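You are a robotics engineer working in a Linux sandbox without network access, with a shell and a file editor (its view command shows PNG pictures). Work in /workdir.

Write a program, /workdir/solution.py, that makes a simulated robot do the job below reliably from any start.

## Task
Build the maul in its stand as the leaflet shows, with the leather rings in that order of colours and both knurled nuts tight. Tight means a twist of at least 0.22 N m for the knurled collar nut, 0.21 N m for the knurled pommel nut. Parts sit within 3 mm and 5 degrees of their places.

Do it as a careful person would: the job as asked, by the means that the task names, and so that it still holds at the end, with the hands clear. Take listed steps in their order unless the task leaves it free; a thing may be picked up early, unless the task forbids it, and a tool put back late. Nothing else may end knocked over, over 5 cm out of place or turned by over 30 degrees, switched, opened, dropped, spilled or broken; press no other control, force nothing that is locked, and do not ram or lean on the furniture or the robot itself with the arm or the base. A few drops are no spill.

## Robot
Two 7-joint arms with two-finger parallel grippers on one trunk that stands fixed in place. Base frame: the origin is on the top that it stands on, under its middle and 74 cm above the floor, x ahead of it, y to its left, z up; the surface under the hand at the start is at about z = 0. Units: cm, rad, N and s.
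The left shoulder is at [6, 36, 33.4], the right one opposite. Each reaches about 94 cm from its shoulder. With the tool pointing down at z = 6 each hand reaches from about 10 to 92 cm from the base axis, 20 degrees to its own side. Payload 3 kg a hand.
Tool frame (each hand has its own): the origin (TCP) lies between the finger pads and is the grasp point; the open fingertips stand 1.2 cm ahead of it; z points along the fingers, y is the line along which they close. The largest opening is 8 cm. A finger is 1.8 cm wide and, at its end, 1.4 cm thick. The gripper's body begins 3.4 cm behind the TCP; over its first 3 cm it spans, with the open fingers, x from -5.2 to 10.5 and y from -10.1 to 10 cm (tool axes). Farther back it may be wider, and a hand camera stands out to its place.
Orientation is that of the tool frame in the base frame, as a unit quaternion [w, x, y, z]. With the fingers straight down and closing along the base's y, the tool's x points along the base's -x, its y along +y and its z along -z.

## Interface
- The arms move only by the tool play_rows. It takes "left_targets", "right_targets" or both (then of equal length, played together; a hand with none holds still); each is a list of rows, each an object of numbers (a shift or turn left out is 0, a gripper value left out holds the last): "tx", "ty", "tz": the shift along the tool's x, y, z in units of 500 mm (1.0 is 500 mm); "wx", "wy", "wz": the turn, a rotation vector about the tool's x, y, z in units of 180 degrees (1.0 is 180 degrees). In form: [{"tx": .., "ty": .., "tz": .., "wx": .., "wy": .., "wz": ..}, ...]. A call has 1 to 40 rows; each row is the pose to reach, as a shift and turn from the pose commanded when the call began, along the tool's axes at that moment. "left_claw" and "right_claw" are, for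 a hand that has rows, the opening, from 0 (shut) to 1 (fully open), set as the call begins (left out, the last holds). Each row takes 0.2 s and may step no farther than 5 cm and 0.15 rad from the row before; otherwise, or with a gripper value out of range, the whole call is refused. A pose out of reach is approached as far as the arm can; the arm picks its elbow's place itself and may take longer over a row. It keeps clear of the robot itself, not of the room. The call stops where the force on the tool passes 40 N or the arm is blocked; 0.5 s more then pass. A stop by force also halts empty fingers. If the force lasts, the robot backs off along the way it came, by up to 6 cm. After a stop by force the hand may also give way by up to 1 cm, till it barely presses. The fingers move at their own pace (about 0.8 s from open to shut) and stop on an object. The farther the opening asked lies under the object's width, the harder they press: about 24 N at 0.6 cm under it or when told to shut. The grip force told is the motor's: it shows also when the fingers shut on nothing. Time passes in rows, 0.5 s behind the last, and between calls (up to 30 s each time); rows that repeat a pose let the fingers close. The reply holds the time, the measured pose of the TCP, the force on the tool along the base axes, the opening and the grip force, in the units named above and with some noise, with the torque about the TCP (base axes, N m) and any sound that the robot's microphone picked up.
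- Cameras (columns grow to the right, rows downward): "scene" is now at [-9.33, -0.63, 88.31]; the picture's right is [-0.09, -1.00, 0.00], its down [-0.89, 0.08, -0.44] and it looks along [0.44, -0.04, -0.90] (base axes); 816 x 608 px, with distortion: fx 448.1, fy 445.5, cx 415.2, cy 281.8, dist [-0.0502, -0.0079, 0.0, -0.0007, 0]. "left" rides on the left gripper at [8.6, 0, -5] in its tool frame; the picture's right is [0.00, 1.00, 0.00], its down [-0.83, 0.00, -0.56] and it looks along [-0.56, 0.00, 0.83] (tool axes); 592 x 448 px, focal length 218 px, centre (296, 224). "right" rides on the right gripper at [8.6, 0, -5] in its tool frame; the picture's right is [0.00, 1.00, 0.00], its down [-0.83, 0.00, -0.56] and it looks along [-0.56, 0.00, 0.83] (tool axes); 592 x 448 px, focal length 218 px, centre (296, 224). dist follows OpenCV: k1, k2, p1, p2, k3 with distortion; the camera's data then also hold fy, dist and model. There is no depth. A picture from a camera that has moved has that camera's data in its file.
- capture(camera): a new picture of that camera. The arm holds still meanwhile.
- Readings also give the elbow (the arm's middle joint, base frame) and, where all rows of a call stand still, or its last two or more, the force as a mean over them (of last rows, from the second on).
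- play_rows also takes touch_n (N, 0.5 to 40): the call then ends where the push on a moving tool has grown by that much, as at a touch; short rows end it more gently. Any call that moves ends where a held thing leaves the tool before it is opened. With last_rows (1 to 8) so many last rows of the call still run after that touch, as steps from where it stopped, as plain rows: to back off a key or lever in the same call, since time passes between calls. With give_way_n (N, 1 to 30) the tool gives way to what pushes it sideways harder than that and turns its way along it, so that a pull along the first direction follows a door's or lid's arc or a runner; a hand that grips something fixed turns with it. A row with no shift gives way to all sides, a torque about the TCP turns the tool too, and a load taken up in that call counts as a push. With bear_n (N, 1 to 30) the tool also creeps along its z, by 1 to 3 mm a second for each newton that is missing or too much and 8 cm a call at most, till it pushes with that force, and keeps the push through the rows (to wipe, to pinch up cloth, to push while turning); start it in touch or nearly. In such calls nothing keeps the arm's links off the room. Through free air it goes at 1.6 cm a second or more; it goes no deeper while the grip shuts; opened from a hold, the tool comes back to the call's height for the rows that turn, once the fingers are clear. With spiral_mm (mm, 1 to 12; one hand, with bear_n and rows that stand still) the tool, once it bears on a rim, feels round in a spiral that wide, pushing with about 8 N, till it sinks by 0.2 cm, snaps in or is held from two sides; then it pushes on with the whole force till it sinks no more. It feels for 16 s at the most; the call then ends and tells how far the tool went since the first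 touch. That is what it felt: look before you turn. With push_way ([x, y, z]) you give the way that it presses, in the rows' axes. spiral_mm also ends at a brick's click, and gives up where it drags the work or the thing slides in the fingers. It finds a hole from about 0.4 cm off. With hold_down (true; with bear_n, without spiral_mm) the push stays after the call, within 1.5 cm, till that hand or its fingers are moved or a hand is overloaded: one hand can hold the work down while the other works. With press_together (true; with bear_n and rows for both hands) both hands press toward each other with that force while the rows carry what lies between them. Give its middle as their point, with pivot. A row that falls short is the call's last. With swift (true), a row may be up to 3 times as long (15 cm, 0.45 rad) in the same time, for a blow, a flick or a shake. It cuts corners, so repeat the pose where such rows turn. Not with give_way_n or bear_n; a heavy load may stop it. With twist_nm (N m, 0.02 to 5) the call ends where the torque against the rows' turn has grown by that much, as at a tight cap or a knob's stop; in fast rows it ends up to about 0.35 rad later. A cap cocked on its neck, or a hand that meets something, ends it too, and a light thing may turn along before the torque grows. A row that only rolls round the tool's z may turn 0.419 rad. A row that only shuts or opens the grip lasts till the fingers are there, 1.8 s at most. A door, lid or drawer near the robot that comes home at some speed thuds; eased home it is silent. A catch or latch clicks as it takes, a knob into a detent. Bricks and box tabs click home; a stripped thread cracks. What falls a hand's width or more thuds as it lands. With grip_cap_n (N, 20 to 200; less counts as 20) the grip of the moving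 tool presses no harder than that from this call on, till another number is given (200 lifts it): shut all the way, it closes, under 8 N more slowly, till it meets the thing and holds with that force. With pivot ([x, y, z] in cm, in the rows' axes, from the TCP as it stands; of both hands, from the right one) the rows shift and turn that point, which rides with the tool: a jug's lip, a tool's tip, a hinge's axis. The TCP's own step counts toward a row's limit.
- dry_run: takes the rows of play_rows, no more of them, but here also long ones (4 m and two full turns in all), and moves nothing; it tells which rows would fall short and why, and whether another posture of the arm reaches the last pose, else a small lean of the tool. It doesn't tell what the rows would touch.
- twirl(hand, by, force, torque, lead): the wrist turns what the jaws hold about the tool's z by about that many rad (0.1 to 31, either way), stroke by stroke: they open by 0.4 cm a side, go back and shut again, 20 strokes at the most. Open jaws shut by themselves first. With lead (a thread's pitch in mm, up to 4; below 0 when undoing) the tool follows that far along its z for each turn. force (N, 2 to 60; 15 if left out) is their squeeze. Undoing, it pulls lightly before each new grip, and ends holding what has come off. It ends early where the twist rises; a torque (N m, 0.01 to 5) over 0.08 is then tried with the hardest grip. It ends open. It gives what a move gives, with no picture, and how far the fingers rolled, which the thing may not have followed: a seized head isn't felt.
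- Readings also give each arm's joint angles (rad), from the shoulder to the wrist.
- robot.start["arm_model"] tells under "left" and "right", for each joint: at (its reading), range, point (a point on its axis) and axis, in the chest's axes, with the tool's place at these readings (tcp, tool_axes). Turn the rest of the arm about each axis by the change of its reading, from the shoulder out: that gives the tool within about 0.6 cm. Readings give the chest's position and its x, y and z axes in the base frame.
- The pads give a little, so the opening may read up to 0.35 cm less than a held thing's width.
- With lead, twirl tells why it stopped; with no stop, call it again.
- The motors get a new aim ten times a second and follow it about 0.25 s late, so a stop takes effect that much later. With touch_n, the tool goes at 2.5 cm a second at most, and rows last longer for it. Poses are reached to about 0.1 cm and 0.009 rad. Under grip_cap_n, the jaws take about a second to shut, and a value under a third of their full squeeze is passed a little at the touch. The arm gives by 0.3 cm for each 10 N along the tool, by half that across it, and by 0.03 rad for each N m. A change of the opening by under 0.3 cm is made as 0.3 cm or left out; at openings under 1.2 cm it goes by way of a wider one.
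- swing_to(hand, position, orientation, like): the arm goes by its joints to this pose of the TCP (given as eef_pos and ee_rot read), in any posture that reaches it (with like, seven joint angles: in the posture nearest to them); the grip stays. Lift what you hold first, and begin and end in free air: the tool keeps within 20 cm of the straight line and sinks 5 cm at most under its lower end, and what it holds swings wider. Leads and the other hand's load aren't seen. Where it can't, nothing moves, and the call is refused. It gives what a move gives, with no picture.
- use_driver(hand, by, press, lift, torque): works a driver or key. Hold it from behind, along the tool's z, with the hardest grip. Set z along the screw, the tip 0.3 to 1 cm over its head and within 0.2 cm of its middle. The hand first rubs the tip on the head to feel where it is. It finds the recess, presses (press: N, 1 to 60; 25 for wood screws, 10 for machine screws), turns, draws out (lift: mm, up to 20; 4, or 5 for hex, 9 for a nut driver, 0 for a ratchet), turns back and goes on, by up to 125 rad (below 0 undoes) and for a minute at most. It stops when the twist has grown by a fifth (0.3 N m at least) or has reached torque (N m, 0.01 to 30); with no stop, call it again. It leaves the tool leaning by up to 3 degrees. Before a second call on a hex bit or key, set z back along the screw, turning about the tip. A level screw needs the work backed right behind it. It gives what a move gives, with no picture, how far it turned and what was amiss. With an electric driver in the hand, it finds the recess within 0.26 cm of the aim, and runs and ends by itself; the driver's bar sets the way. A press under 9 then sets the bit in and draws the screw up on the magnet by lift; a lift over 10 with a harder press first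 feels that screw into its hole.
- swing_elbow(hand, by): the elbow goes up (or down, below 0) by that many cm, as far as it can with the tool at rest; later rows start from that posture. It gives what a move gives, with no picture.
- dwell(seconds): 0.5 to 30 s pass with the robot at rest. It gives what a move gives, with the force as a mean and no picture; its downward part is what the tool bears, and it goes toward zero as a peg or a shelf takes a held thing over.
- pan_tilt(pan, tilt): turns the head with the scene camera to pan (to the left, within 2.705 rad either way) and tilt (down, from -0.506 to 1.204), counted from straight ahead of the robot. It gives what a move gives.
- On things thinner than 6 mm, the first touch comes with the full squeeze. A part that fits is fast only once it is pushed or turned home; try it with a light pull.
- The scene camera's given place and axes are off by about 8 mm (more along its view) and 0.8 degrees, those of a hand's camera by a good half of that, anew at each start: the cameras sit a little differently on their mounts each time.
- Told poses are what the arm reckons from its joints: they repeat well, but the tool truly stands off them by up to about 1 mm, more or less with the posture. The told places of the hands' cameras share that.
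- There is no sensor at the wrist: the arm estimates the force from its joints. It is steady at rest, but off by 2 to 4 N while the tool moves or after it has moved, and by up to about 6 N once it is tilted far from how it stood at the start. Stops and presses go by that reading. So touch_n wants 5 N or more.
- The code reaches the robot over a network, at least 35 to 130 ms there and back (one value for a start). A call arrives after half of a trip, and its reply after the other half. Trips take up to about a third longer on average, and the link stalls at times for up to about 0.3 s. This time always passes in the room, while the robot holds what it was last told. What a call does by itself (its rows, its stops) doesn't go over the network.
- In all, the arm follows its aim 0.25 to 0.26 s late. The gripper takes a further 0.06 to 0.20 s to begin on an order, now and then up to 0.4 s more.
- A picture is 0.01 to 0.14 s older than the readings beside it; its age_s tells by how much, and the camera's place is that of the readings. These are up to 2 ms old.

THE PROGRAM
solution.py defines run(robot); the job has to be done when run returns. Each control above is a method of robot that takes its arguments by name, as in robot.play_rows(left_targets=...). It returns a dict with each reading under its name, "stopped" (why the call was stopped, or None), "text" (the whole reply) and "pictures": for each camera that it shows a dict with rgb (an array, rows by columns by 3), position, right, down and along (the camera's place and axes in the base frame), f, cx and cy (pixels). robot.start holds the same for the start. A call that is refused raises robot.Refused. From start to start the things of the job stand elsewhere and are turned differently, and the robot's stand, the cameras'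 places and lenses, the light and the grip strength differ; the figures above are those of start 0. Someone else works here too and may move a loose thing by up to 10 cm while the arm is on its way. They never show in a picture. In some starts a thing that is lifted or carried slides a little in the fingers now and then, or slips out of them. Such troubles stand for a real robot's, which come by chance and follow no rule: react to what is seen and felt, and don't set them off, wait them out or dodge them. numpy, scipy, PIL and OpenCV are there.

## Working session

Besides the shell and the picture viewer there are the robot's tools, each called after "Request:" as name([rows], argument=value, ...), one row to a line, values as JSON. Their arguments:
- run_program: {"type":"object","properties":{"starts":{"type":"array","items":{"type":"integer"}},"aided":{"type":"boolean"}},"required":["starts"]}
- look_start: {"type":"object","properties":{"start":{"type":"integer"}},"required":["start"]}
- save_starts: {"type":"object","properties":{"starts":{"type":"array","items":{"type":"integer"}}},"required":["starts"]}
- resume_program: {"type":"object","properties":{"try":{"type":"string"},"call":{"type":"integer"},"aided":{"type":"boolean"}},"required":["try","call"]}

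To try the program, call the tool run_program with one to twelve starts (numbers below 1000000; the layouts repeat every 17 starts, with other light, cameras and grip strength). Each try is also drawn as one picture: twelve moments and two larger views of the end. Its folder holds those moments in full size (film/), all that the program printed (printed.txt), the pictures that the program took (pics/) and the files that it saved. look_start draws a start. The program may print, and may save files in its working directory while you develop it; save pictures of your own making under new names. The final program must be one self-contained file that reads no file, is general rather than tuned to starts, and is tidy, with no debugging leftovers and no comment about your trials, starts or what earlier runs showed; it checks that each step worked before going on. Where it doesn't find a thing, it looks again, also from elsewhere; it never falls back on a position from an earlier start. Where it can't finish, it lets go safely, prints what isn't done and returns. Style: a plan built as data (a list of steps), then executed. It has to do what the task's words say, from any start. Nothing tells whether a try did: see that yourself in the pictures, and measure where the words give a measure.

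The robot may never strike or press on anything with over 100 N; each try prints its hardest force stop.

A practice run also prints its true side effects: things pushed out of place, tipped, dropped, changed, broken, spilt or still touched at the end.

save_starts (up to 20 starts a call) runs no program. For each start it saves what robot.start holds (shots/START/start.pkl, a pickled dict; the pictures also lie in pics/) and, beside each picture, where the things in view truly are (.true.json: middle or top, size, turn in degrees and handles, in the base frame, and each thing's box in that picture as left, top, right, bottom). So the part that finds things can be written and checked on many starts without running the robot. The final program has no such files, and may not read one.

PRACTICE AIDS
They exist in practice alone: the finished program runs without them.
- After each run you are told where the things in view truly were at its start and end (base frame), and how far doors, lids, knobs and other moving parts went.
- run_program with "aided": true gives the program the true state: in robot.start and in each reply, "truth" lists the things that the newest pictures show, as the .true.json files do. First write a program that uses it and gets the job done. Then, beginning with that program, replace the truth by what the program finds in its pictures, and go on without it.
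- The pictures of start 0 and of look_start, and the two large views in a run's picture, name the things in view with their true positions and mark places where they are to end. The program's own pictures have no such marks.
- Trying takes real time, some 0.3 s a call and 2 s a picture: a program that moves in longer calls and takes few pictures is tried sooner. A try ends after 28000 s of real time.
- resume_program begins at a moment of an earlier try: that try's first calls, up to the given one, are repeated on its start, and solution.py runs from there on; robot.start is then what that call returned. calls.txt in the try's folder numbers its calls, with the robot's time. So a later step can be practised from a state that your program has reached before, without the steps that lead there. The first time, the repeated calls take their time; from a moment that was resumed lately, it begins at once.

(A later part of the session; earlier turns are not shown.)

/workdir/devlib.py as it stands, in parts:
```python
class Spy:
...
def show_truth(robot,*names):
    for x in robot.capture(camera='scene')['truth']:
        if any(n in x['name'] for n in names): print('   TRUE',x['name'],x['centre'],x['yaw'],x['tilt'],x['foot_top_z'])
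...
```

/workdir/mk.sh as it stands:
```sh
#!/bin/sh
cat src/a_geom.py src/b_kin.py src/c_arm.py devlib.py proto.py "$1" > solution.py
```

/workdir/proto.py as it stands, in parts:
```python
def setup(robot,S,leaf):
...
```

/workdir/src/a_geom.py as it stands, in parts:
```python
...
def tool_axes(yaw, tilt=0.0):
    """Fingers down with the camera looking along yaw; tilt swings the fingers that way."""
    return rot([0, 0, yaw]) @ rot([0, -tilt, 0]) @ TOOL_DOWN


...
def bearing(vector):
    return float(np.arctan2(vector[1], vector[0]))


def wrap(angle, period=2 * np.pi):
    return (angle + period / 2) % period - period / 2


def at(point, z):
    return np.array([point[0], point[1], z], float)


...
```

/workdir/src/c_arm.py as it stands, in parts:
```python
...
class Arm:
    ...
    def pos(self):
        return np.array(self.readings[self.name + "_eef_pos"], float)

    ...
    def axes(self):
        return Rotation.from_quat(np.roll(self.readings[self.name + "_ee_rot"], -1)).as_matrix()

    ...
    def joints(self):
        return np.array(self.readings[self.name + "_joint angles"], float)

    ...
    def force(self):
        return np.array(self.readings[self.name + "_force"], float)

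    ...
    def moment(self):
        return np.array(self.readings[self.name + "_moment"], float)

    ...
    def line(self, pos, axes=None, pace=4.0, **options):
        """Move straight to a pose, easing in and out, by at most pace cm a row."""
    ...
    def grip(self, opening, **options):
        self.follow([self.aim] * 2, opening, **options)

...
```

Request:
resume_program(try="runs/028_start1", call=411, aided=true)

```text
start 1: the program ran to its end; ended at 928 s after 6 calls; force stops 0; side effects: none; picture: runs/029_start1/film.png
truly, at the start (base frame, cm): maul core middle [59.9, 31.3, 10.2], turned -16.0 degrees; wide brass washer middle [42.9, 25.7, 0.4], turned 9.0 degrees; nylon head middle [14.1, 20.8, 3.0], turned 160.0 degrees; black leather ring middle [26.9, 2.3, 0.5], turned 98.0 degrees; cream leather ring middle [27.4, 31.3, 0.5], turned -12.0 degrees; brown leather ring middle [31.0, -24.6, 0.5], turned 38.0 degrees; brown leather ring middle [26.9, -13.1, 0.5], turned 7.0 degrees; red leather ring middle [9.8, -21.8, 0.5], turned 72.0 degrees; brown leather ring middle [44.0, 0.7, 0.5], turned -72.0 degrees; brown leather ring middle [36.7, -7.0, 0.5], turned 100.0 degrees; cream leather ring middle [16.4, 7.3, 0.5], turned 80.0 degrees; black leather ring middle [41.2, -23.3, 0.5], turned 101.0 degrees; butt plate middle [28.1, 15.9, 0.4], turned 44.0 degrees; knurled collar nut middle [29.4, 24.6, 0.8], turned 118.0 degrees; knurled pommel nut middle [34.8, 16.3, 1.1], turned -174.0 degrees; maul leaflet middle [61.0, -0.6, 13.3], turned -92.0 degrees
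truly, at the end (base frame, cm): maul core middle [36.0, 4.5, 11.4], turned -32.0 degrees; nylon head middle [36.1, 4.5, 6.0], turned 126.0 degrees; black leather ring middle [36.0, 4.5, 11.1], turned 66.0 degrees; cream leather ring middle [36.0, 4.5, 12.1], turned -61.0 degrees; brown leather ring middle [36.0, 4.5, 14.1], turned 71.0 degrees; brown leather ring middle [36.0, 4.5, 13.1], turned 6.0 degrees; red leather ring middle [36.0, 4.5, 15.1], turned -20.0 degrees; brown leather ring middle [36.0, 4.5, 16.1], turned -40.0 degrees; brown leather ring middle [36.0, 4.5, 17.1], turned 115.0 degrees; cream leather ring middle [36.0, 4.5, 18.1], turned 20.0 degrees; black leather ring middle [36.0, 4.5, 19.1], turned 161.0 degrees; butt plate middle [36.0, 4.5, 20.0], turned 44.0 degrees; knurled collar nut middle [36.0, 4.5, 9.8], turned 60.0 degrees; knurled pommel nut middle [36.0, 4.5, 21.6], turned 40.0 degrees; maul leaflet middle [61.0, -0.6, 13.3], turned -92.0 degrees
['clock: 885.9', 'right_eef_pos: [36.1, 4.51, 22.17]', 'right_ee_rot: [0.001, 0.391, 0.92, 0.001]', 'right_force: [1.0, 0.4, 0.9]', 'right_mean force: [0.72, 0.09, 0.95]', 'right_moment: [-0.07, -0.03, -0.03]', 'right_width: 4.26', 'right_grip_force: 0.0', 'fingers rolled: 15.708', 'strokes: 6'] None ['stopped', 'text', 'clock', 'chest position', 'chest axes', 'head pan, tilt', 'fingers rolled', 'strokes', 'truth', 'pictures']
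   TRUE maul core [36.0, 4.5, 11.4] -32.0 0 [1.2, 21.6]
   TRUE butt plate [36.0, 4.5, 20.0] 44.0 0 [19.6, 20.4]
   TRUE knurled collar nut [36.0, 4.5, 9.8] 60.0 0 [9.0, 10.6]
   TRUE knurled pommel nut [36.0, 4.5, 21.8] 22.0 0 [20.7, 22.9]
['clock: 911.6', 'right_eef_pos: [36.07, 4.43, 22.01]', 'right_ee_rot: [0.003, -0.657, 0.754, -0.001]', 'right_force: [2.6, -2.5, 1.5]', 'right_mean force: [2.43, -2.54, 1.53]', 'right_moment: [0.17, 0.23, 0.03]', 'right_width: 4.26', 'right_grip_force: 0.2', 'fingers rolled: 3.002', 'strokes: 3'] None ['stopped', 'text', 'clock', 'chest position', 'chest axes', 'head pan, tilt', 'fingers rolled', 'strokes', 'truth', 'pictures']
   TRUE maul core [36.0, 4.5, 11.4] -32.0 0 [1.2, 21.6]
   TRUE butt plate [36.0, 4.5, 20.0] 44.0 0 [19.6, 20.4]
   TRUE knurled collar nut [36.0, 4.5, 9.8] 60.0 0 [9.0, 10.6]
   TRUE knurled pommel nut [36.0, 4.5, 21.7] -149.0 0 [20.6, 22.8]
['clock: 928.2', 'right_eef_pos: [36.08, 4.46, 21.97]', 'right_ee_rot: [0.006, -0.256, 0.967, -0.004]', 'right_force: [0.4, 0.2, 1.5]', 'right_mean force: [0.21, 0.07, 1.57]', 'right_moment: [0.07, -0.15, 0.05]', 'right_width: 4.22', 'right_grip_force: 0.0', 'fingers rolled: 3.002', 'strokes: 3'] None ['stopped', 'text', 'clock', 'chest position', 'chest axes', 'head pan, tilt', 'fingers rolled', 'strokes', 'truth', 'pictures']
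   TRUE maul core [36.0, 4.5, 11.4] -32.0 0 [1.2, 21.6]
   TRUE butt plate [36.0, 4.5, 20.0] 44.0 0 [19.6, 20.4]
   TRUE knurled collar nut [36.0, 4.5, 9.8] 60.0 0 [9.0, 10.6]
   TRUE knurled pommel nut [36.0, 4.5, 21.6] 40.0 0 [20.5, 22.7]
```

```bash
cd /workdir
cat > r2.py <<'E'
def run(robot):
    robot=Spy(robot,False); S=np.array([36.,4.5]); room,L,R=setup(robot,S,(61,-.6))
    arm=R
    for by,tq in ((12,.3),(3,.3),(3,.4),(3,.6)):
        t=robot.r.twirl(hand=arm.name,by=by,force=15,torque=tq,lead=1.5); print([l for l in t['text'].split('\n') if not l.startswith(('left','chest','head','right_j','right_elb'))],t['stopped'],[k for k in t if not k.startswith(('left','right'))])
        show_truth(robot,'pommel','core')
E
./mk.sh r2.py
```

```text
(no output)
```

Request:
resume_program(try="runs/029_start1", call=417, aided=true)

```text
start 1: the program ran to its end; ended at 1038 s after 8 calls; force stops 0; side effects: none; picture: runs/030_start1/film.png
truly, at the start (base frame, cm): maul core middle [59.9, 31.3, 10.2], turned -16.0 degrees; wide brass washer middle [42.9, 25.7, 0.4], turned 9.0 degrees; nylon head middle [14.1, 20.8, 3.0], turned 160.0 degrees; black leather ring middle [26.9, 2.3, 0.5], turned 98.0 degrees; cream leather ring middle [27.4, 31.3, 0.5], turned -12.0 degrees; brown leather ring middle [31.0, -24.6, 0.5], turned 38.0 degrees; brown leather ring middle [26.9, -13.1, 0.5], turned 7.0 degrees; red leather ring middle [9.8, -21.8, 0.5], turned 72.0 degrees; brown leather ring middle [44.0, 0.7, 0.5], turned -72.0 degrees; brown leather ring middle [36.7, -7.0, 0.5], turned 100.0 degrees; cream leather ring middle [16.4, 7.3, 0.5], turned 80.0 degrees; black leather ring middle [41.2, -23.3, 0.5], turned 101.0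 degrees; butt plate middle [28.1, 15.9, 0.4], turned 44.0 degrees; knurled collar nut middle [29.4, 24.6, 0.8], turned 118.0 degrees; knurled pommel nut middle [34.8, 16.3, 1.1], turned -174.0 degrees; maul leaflet middle [61.0, -0.6, 13.3], turned -92.0 degrees
truly, at the end (base frame, cm): nylon head middle [36.1, 4.5, 6.0], turned 125.0 degrees; black leather ring middle [36.0, 4.5, 11.1], turned 64.0 degrees; cream leather ring middle [36.0, 4.5, 12.1], turned -63.0 degrees; brown leather ring middle [36.0, 4.5, 14.1], turned 69.0 degrees; brown leather ring middle [36.0, 4.5, 13.1], turned 3.0 degrees; red leather ring middle [36.0, 4.5, 15.1], turned -22.0 degrees; brown leather ring middle [36.0, 4.5, 16.1], turned -43.0 degrees; brown leather ring middle [36.0, 4.5, 17.1], turned 112.0 degrees; cream leather ring middle [36.0, 4.5, 18.1], turned 17.0 degrees; black leather ring middle [36.0, 4.5, 19.1], turned 157.0 degrees; butt plate middle [36.0, 4.5, 20.0], turned 40.0 degrees; knurled collar nut middle [36.0, 4.5, 9.8], turned 59.0 degrees; knurled pommel nut middle [36.0, 4.5, 21.5], turned -168.0 degrees; maul leaflet middle [61.0, -0.6, 13.3], turned -92.0 degrees
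['clock: 978.6', 'right_eef_pos: [35.94, 4.59, 21.69]', 'right_ee_rot: [0.002, -0.516, 0.856, -0.006]', 'right_force: [0.6, -2.0, -1.0]', 'right_mean force: [0.55, -2.09, -1.01]', 'right_moment: [0.15, 0.04, 0.06]', 'right_width: 4.22', 'right_grip_force: 0.0', 'fingers rolled: 12.008', 'strokes: 5'] None ['stopped', 'text', 'clock', 'chest position', 'chest axes', 'head pan, tilt', 'fingers rolled', 'strokes', 'truth', 'pictures']
   TRUE knurled pommel nut [36.0, 4.5, 21.5] -165.0 0 [20.4, 22.6]
['clock: 997.4', 'right_eef_pos: [36.05, 4.61, 21.69]', 'right_ee_rot: [0.009, -0.09, 0.996, -0.007]', 'right_force: [-0.9, -1.0, 1.0]', 'right_mean force: [-0.9, -1.1, 0.94]', 'right_moment: [0.11, -0.17, 0.01]', 'right_width: 4.29', 'right_grip_force: 0.1', 'fingers rolled: 3.002', 'strokes: 3'] None ['stopped', 'text', 'clock', 'chest position', 'chest axes', 'head pan, tilt', 'fingers rolled', 'strokes', 'truth', 'pictures']
   TRUE knurled pommel nut [36.0, 4.5, 21.5] -166.0 0 [20.4, 22.6]
['clock: 1022.2', 'right_eef_pos: [36.07, 4.5, 21.67]', 'right_ee_rot: [0.008, -0.162, 0.987, -0.008]', 'right_force: [-0.2, 0.4, 1.9]', 'right_mean force: [-0.28, 0.45, 1.86]', 'right_moment: [-0.01, -0.08, 0.0]', 'right_width: 4.36', 'right_grip_force: 0.0', 'fingers rolled: 3.002', 'strokes: 3'] None ['stopped', 'text', 'clock', 'chest position', 'chest axes', 'head pan, tilt', 'fingers rolled', 'strokes', 'truth', 'pictures']
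   TRUE knurled pommel nut [36.0, 4.5, 21.5] -166.0 0 [20.4, 22.6]
['clock: 1038.3', 'right_eef_pos: [36.12, 4.48, 21.66]', 'right_ee_rot: [0.012, 0.283, 0.959, -0.003]', 'right_force: [0.7, -1.1, 1.7]', 'right_mean force: [0.65, -1.11, 1.7]', 'right_moment: [0.17, -0.07, 0.04]', 'right_width: 4.29', 'right_grip_force: 0.0', 'fingers rolled: 3.002', 'strokes: 2'] None ['stopped', 'text', 'clock', 'chest position', 'chest axes', 'head pan, tilt', 'fingers rolled', 'strokes', 'truth', 'pictures']
   TRUE knurled pommel nut [36.0, 4.5, 21.5] -168.0 0 [20.4, 22.6]
```

```bash
cd /workdir
cat > r2.py <<'E'
def tz(robot,n):
    for x in robot.capture(camera='scene')['truth']:
        if n in x['name']: return x
def run(robot):
    robot=Spy(robot,False); S=np.array([36.,4.5]); room,L,R=setup(robot,S,(61,-.6))
    arm=R; y=bearing(-arm.axes[:,0]); print(arm.joints.round(2)); 
    arm.line(at(S,21.85),tool_axes(y+.5)); y+=.5
    for op in (4.2,0,0):
        arm.line(at(S,21.85),tool_axes(y+.3)); arm.line(at(S,21.85),tool_axes(y)); arm.grip(op); out=[arm.moment[2]]; ws=[]
        for k in range(1,13):
            arm.line(at(S,21.85),tool_axes(y-.06*k)); out.append(arm.moment[2]); ws.append(arm.width)
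        p=arm.pos; arm.grip(4.2); print(op,np.array(out),arm.moment[2],p,ws[::3]); show_truth(robot,'pommel','collar')
E
./mk.sh r2.py
```

```text
(no output)
```

Request:
resume_program(try="runs/030_start1", call=418, aided=true)

```text
start 1: the program ran to its end; ended at 1040 s after 52 calls; force stops 0; side effects: none; picture: runs/031_start1/film.png
truly, at the start (base frame, cm): maul core middle [59.9, 31.3, 10.2], turned -16.0 degrees; wide brass washer middle [42.9, 25.7, 0.4], turned 9.0 degrees; nylon head middle [14.1, 20.8, 3.0], turned 160.0 degrees; black leather ring middle [26.9, 2.3, 0.5], turned 98.0 degrees; cream leather ring middle [27.4, 31.3, 0.5], turned -12.0 degrees; brown leather ring middle [31.0, -24.6, 0.5], turned 38.0 degrees; brown leather ring middle [26.9, -13.1, 0.5], turned 7.0 degrees; red leather ring middle [9.8, -21.8, 0.5], turned 72.0 degrees; brown leather ring middle [44.0, 0.7, 0.5], turned -72.0 degrees; brown leather ring middle [36.7, -7.0, 0.5], turned 100.0 degrees; cream leather ring middle [16.4, 7.3, 0.5], turned 80.0 degrees; black leather ring middle [41.2, -23.3, 0.5], turned 101.0 degrees; butt plate middle [28.1, 15.9, 0.4], turned 44.0 degrees; knurled collar nut middle [29.4, 24.6, 0.8], turned 118.0 degrees; knurled pommel nut middle [34.8, 16.3, 1.1], turned -174.0 degrees; maul leaflet middle [61.0, -0.6, 13.3], turned -92.0 degrees
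truly, at the end (base frame, cm): nylon head middle [36.1, 4.5, 6.0], turned 125.0 degrees; black leather ring middle [36.0, 4.5, 11.1], turned 62.0 degrees; cream leather ring middle [36.0, 4.5, 12.1], turned -64.0 degrees; brown leather ring middle [36.0, 4.5, 14.1], turned 67.0 degrees; brown leather ring middle [36.0, 4.5, 13.1], turned 2.0 degrees; red leather ring middle [36.0, 4.5, 15.1], turned -24.0 degrees; brown leather ring middle [36.0, 4.5, 16.1], turned -45.0 degrees; brown leather ring middle [36.0, 4.5, 17.1], turned 111.0 degrees; cream leather ring middle [36.0, 4.5, 18.1], turned 15.0 degrees; black leather ring middle [36.0, 4.5, 19.1], turned 156.0 degrees; butt plate middle [36.0, 4.5, 20.0], turned 39.0 degrees; knurled collar nut middle [36.0, 4.5, 9.8], turned 58.0 degrees; knurled pommel nut middle [36.0, 4.5, 21.5], turned -172.0 degrees; maul leaflet middle [61.0, -0.6, 13.3], turned -92.0 degrees
[ 0.48  0.04  0.46  2.35 -0.04  0.76 -0.12]
4.2 [ 0.04  0.1   0.12  0.09  0.08  0.08  0.08 -0.03 -0.05 -0.06 -0.02  0.01
  0.1 ] 0.09 [36.02  4.48 21.8 ] [4.22, 4.22, 4.22, 4.22]
   TRUE knurled collar nut [36.0, 4.5, 9.8] 60.0 0 [9.0, 10.6]
   TRUE knurled pommel nut [36.0, 4.5, 21.5] -165.0 0 [20.4, 22.6]
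0 [-0.03  0.22  0.14  0.14  0.17  0.12  0.16  0.13  0.15  0.21  0.25  0.25
  0.21] 0.02 [36.01  4.51 21.81] [2.71, 2.77, 2.74, 2.71]
   TRUE knurled collar nut [36.0, 4.5, 9.8] 59.0 0 [9.0, 10.6]
   TRUE knurled pommel nut [36.0, 4.5, 21.5] -170.0 0 [20.4, 22.6]
0 [0.02 0.03 0.18 0.26 0.21 0.26 0.14 0.08 0.08 0.04 0.1  0.19 0.27] 0.03 [35.99  4.5  21.82] [2.71, 2.74, 2.77, 2.71]
   TRUE knurled collar nut [36.0, 4.5, 9.8] 58.0 0 [9.0, 10.6]
   TRUE knurled pommel nut [36.0, 4.5, 21.5] -172.0 0 [20.4, 22.6]
```

```bash
cd /workdir && cat > r2.py <<'E'
def run(robot):
    raw=robot; robot=Spy(robot,False); S=np.array([36.,4.5]); room,L,R=setup(robot,S,(61,-.6))
    arm=R; arm.robot=raw; y=bearing(-arm.axes[:,0])+.5
    arm.line(at(S,22.6),tool_axes(y)); arm.grip(0); out=[arm.force[2]]
    for z in np.arange(22.4,20.9,-.2):
        arm.line(at(S,z)); out.append((round(z,1),arm.pos[2],arm.force[2]))
    print([tuple(map(float,np.atleast_1d(o))) for o in out]); arm.grip(4.2); arm.aim=arm.pos,arm.axes
    arm.line(at(S,21.85))
    for op in (4.2,0):
      for th in (.1,.17,.24,.31,.38,.45,.55):
        res=[]
        for k in range(4):
            y0=y+.37*k
            arm.line(at(S,21.85),tool_axes(y0),opening=4.2); arm.grip(op); m0=arm.moment[2]
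            ok=arm.line(at(S,21.85),tool_axes(y0-.7),twist_nm=th)
            res.append((float(m0),'-' if ok else round(float(wrap(y0-bearing(-arm.axes[:,0]))),2),float(arm.moment[2]))); arm.grip(4.2)
        print(op,th,res)
    show_truth(robot,'pommel','collar')
E
./mk.sh r2.py
```

```text
(no output)
```

Request:
resume_program(try="runs/030_start1", call=418, aided=true)

```text
start 1: the program ran to its end; ended at 1432 s after 237 calls; force stops 1, the hardest at 62 N; side effects: none; picture: runs/032_start1/film.png
truly, at the start (base frame, cm): maul core middle [59.9, 31.3, 10.2], turned -16.0 degrees; wide brass washer middle [42.9, 25.7, 0.4], turned 9.0 degrees; nylon head middle [14.1, 20.8, 3.0], turned 160.0 degrees; black leather ring middle [26.9, 2.3, 0.5], turned 98.0 degrees; cream leather ring middle [27.4, 31.3, 0.5], turned -12.0 degrees; brown leather ring middle [31.0, -24.6, 0.5], turned 38.0 degrees; brown leather ring middle [26.9, -13.1, 0.5], turned 7.0 degrees; red leather ring middle [9.8, -21.8, 0.5], turned 72.0 degrees; brown leather ring middle [44.0, 0.7, 0.5], turned -72.0 degrees; brown leather ring middle [36.7, -7.0, 0.5], turned 100.0 degrees; cream leather ring middle [16.4, 7.3, 0.5], turned 80.0 degrees; black leather ring middle [41.2, -23.3, 0.5], turned 101.0 degrees; butt plate middle [28.1, 15.9, 0.4], turned 44.0 degrees; knurled collar nut middle [29.4, 24.6, 0.8], turned 118.0 degrees; knurled pommel nut middle [34.8, 16.3, 1.1], turned -174.0 degrees; maul leaflet middle [61.0, -0.6, 13.3], turned -92.0 degrees
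truly, at the end (base frame, cm): nylon head middle [36.1, 4.5, 6.0], turned 124.0 degrees; black leather ring middle [36.0, 4.5, 11.1], turned 60.0 degrees; cream leather ring middle [36.0, 4.5, 12.1], turned -67.0 degrees; brown leather ring middle [36.0, 4.5, 14.1], turned 65.0 degrees; brown leather ring middle [36.0, 4.5, 13.1], turned -1.0 degrees; red leather ring middle [36.0, 4.5, 15.1], turned -26.0 degrees; brown leather ring middle [36.0, 4.5, 16.1], turned -47.0 degrees; brown leather ring middle [36.0, 4.5, 17.1], turned 108.0 degrees; cream leather ring middle [36.0, 4.5, 18.1], turned 13.0 degrees; black leather ring middle [36.0, 4.5, 19.1], turned 153.0 degrees; butt plate middle [36.0, 4.5, 20.0], turned 36.0 degrees; knurled collar nut middle [36.0, 4.5, 9.8], turned 57.0 degrees; knurled pommel nut middle [36.0, 4.5, 21.5], turned -176.0 degrees; maul leaflet middle [61.0, -0.6, 13.3], turned -92.0 degrees
[(0.0,), (22.4, 22.56, 4.5), (22.2, 22.56, 9.1), (22.0, 22.48, 11.4), (21.8, 22.39, 13.1), (21.6, 22.16, 14.3), (21.4, 22.1, 17.9), (21.2, 22.03, 18.7), (21.0, 21.6, 0.9)]
4.2 0.1 [(0.04, '-', 0.02), (0.02, '-', -0.01), (0.02, 0.49, 0.06), (-0.01, 0.18, 0.04)]
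4.2 0.17 [(0.01, '-', 0.07), (0.02, '-', 0.08), (-0.01, '-', 0.04), (0.05, '-', -0.03)]
4.2 0.24 [(-0.03, '-', 0.03), (0.0, '-', 0.04), (0.08, '-', 0.0), (0.1, '-', -0.1)]
4.2 0.31 [(0.04, '-', -0.07), (0.02, '-', -0.02), (0.01, '-', 0.06), (0.04, '-', -0.07)]
4.2 0.38 [(0.02, '-', 0.01), (-0.11, '-', 0.05), (0.01, '-', 0.07), (-0.01, '-', 0.09)]
4.2 0.45 [(0.0, '-', -0.05), (0.0, '-', -0.03), (-0.03, '-', 0.03), (-0.07, '-', -0.01)]
4.2 0.55 [(-0.03, '-', -0.06), (0.01, '-', -0.04), (-0.1, '-', -0.08), (0.07, '-', 0.04)]
0 0.1 [(-0.05, 0.02, -0.09), (0.05, 0.03, 0.11), (0.04, 0.11, 0.0), (0.07, 0.1, 0.03)]
0 0.17 [(0.05, 0.07, 0.07), (0.07, 0.08, -0.06), (0.05, 0.31, 0.03), (0.03, 0.11, 0.02)]
0 0.24 [(0.02, 0.17, 0.02), (0.09, 0.53, 0.09), (0.1, 0.41, 0.07), (-0.09, 0.18, -0.02)]
0 0.31 [(-0.13, 0.13, 0.02), (-0.1, 0.1, -0.02), (-0.02, 0.49, 0.06), (0.11, '-', 0.15)]
0 0.38 [(0.04, '-', 0.19), (0.0, '-', 0.21), (0.06, '-', 0.07), (0.12, '-', -0.08)]
0 0.45 [(-0.03, '-', 0.16), (-0.02, '-', 0.17), (0.05, '-', 0.12), (0.01, '-', 0.15)]
0 0.55 [(0.07, '-', 0.1), (0.05, '-', 0.24), (-0.01, '-', 0.14), (0.04, '-', 0.11)]
   TRUE knurled collar nut [36.0, 4.5, 9.8] 57.0 0 [9.0, 10.6]
   TRUE knurled pommel nut [36.0, 4.5, 21.5] -176.0 0 [20.4, 22.6]
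```

Request:
save_starts(starts=[17,18,19,20,21,22,23,24,25,26,27,28,29,30,31,32,33,34,35,36])

```text
shots/17: start.pkl, pics/000_scene.true.json, pics/000_right.true.json, pics/000_left.true.json
shots/18: start.pkl, pics/000_scene.true.json, pics/000_right.true.json, pics/000_left.true.json
shots/19: start.pkl, pics/000_scene.true.json, pics/000_right.true.json, pics/000_left.true.json
shots/20: start.pkl, pics/000_scene.true.json, pics/000_right.true.json, pics/000_left.true.json
shots/21: start.pkl, pics/000_scene.true.json, pics/000_right.true.json, pics/000_left.true.json
shots/22: start.pkl, pics/000_scene.true.json, pics/000_right.true.json, pics/000_left.true.json
shots/23: start.pkl, pics/000_scene.true.json, pics/000_right.true.json, pics/000_left.true.json
shots/24: start.pkl, pics/000_scene.true.json, pics/000_right.true.json, pics/000_left.true.json
shots/25: start.pkl, pics/000_scene.true.json, pics/000_right.true.json, pics/000_left.true.json
shots/26: start.pkl, pics/000_scene.true.json, pics/000_right.true.json, pics/000_left.true.json
shots/27: start.pkl, pics/000_scene.true.json, pics/000_right.true.json, pics/000_left.true.json
shots/28: start.pkl, pics/000_scene.true.json, pics/000_right.true.json, pics/000_left.true.json
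shots/29: start.pkl, pics/000_scene.true.json, pics/000_right.true.json, pics/000_left.true.json
shots/30: start.pkl, pics/000_scene.true.json, pics/000_right.true.json, pics/000_left.true.json
shots/31: start.pkl, pics/000_scene.true.json, pics/000_right.true.json, pics/000_left.true.json
shots/32: start.pkl, pics/000_scene.true.json, pics/000_right.true.json, pics/000_left.true.json
shots/33: start.pkl, pics/000_scene.true.json, pics/000_right.true.json, pics/000_left.true.json
shots/34: start.pkl, pics/000_scene.true.json, pics/000_right.true.json, pics/000_left.true.json
shots/35: start.pkl, pics/000_scene.true.json, pics/000_right.true.json, pics/000_left.true.json
shots/36: start.pkl, pics/000_scene.true.json, pics/000_right.true.json, pics/000_left.true.json
```

Request:
save_starts(starts=[500,501,502,503,504,505,506,507,508,509,510,511,512,513,514,515,516,517,518,519])

```text
shots/500: start.pkl, pics/000_scene.true.json, pics/000_right.true.json, pics/000_left.true.json
shots/501: start.pkl, pics/000_scene.true.json, pics/000_right.true.json, pics/000_left.true.json
shots/502: start.pkl, pics/000_scene.true.json, pics/000_right.true.json, pics/000_left.true.json
shots/503: start.pkl, pics/000_scene.true.json, pics/000_right.true.json, pics/000_left.true.json
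shots/504: start.pkl, pics/000_scene.true.json, pics/000_right.true.json, pics/000_left.true.json
shots/505: start.pkl, pics/000_scene.true.json, pics/000_right.true.json, pics/000_left.true.json
shots/506: start.pkl, pics/000_scene.true.json, pics/000_right.true.json, pics/000_left.true.json
shots/507: start.pkl, pics/000_scene.true.json, pics/000_right.true.json, pics/000_left.true.json
shots/508: start.pkl, pics/000_scene.true.json, pics/000_right.true.json, pics/000_left.true.json
shots/509: start.pkl, pics/000_scene.true.json, pics/000_right.true.json, pics/000_left.true.json
shots/510: start.pkl, pics/000_scene.true.json, pics/000_right.true.json, pics/000_left.true.json
shots/511: start.pkl, pics/000_scene.true.json, pics/000_right.true.json, pics/000_left.true.json
shots/512: start.pkl, pics/000_scene.true.json, pics/000_right.true.json, pics/000_left.true.json
shots/513: start.pkl, pics/000_scene.true.json, pics/000_right.true.json, pics/000_left.true.json
shots/514: start.pkl, pics/000_scene.true.json, pics/000_right.true.json, pics/000_left.true.json
shots/515: start.pkl, pics/000_scene.true.json, pics/000_right.true.json, pics/000_left.true.json
shots/516: start.pkl, pics/000_scene.true.json, pics/000_right.true.json, pics/000_left.true.json
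shots/517: start.pkl, pics/000_scene.true.json, pics/000_right.true.json, pics/000_left.true.json
shots/518: start.pkl, pics/000_scene.true.json, pics/000_right.true.json, pics/000_left.true.json
shots/519: start.pkl, pics/000_scene.true.json, pics/000_right.true.json, pics/000_left.true.json
```

Request:
save_starts(starts=[900000,900001,900002,900003,900004,900005,900006,900007,900008,900009,900010,900011,900012,900013,900014,900015,900016,900017,900018,900019])

```text
shots/900000: start.pkl, pics/000_scene.true.json, pics/000_right.true.json, pics/000_left.true.json
shots/900001: start.pkl, pics/000_scene.true.json, pics/000_right.true.json, pics/000_left.true.json
shots/900002: start.pkl, pics/000_scene.true.json, pics/000_right.true.json, pics/000_left.true.json
shots/900003: start.pkl, pics/000_scene.true.json, pics/000_right.true.json, pics/000_left.true.json
shots/900004: start.pkl, pics/000_scene.true.json, pics/000_right.true.json, pics/000_left.true.json
shots/900005: start.pkl, pics/000_scene.true.json, pics/000_right.true.json, pics/000_left.true.json
shots/900006: start.pkl, pics/000_scene.true.json, pics/000_right.true.json, pics/000_left.true.json
shots/900007: start.pkl, pics/000_scene.true.json, pics/000_right.true.json, pics/000_left.true.json
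shots/900008: start.pkl, pics/000_scene.true.json, pics/000_right.true.json, pics/000_left.true.json
shots/900009: start.pkl, pics/000_scene.true.json, pics/000_right.true.json, pics/000_left.true.json
shots/900010: start.pkl, pics/000_scene.true.json, pics/000_right.true.json, pics/000_left.true.json
shots/900011: start.pkl, pics/000_scene.true.json, pics/000_right.true.json, pics/000_left.true.json
shots/900012: start.pkl, pics/000_scene.true.json, pics/000_right.true.json, pics/000_left.true.json
shots/900013: start.pkl, pics/000_scene.true.json, pics/000_right.true.json, pics/000_left.true.json
shots/900014: start.pkl, pics/000_scene.true.json, pics/000_right.true.json, pics/000_left.true.json
shots/900015: start.pkl, pics/000_scene.true.json, pics/000_right.true.json, pics/000_left.true.json
shots/900016: start.pkl, pics/000_scene.true.json, pics/000_right.true.json, pics/000_left.true.json
shots/900017: start.pkl, pics/000_scene.true.json, pics/000_right.true.json, pics/000_left.true.json
shots/900018: start.pkl, pics/000_scene.true.json, pics/000_right.true.json, pics/000_left.true.json
shots/900019: start.pkl, pics/000_scene.true.json, pics/000_right.true.json, pics/000_left.true.json
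```

```bash
cd /workdir && ls && wc -l src/*.py *.py
```

```text
allp.pkl
dev.py
devlib.py
lib0.py
lib1.py
m.py
m1.npy
mk.sh
pics
proto.py
r1.py
r2.py
runs
shots
solution.py
src
start0
t1.py
t10.py
t11.py
t12.py
t2.py
t3.py
t4.py
t5.py
t6.py
t7.py
t8.py
t9.py
tmpview.py
v
   70 src/a_geom.py
  134 src/b_kin.py
  218 src/c_arm.py
   14 dev.py
   25 devlib.py
   23 lib0.py
   40 lib1.py
   12 m.py
   26 proto.py
    4 r1.py
   18 r2.py
  491 solution.py
   75 t1.py
   40 t10.py
   14 t11.py
   13 t12.py
   17 t2.py
   20 t3.py
   23 t4.py
    9 t5.py
   19 t6.py
   17 t7.py
   18 t8.py
   17 t9.py
   25 tmpview.py
 1382 total
```

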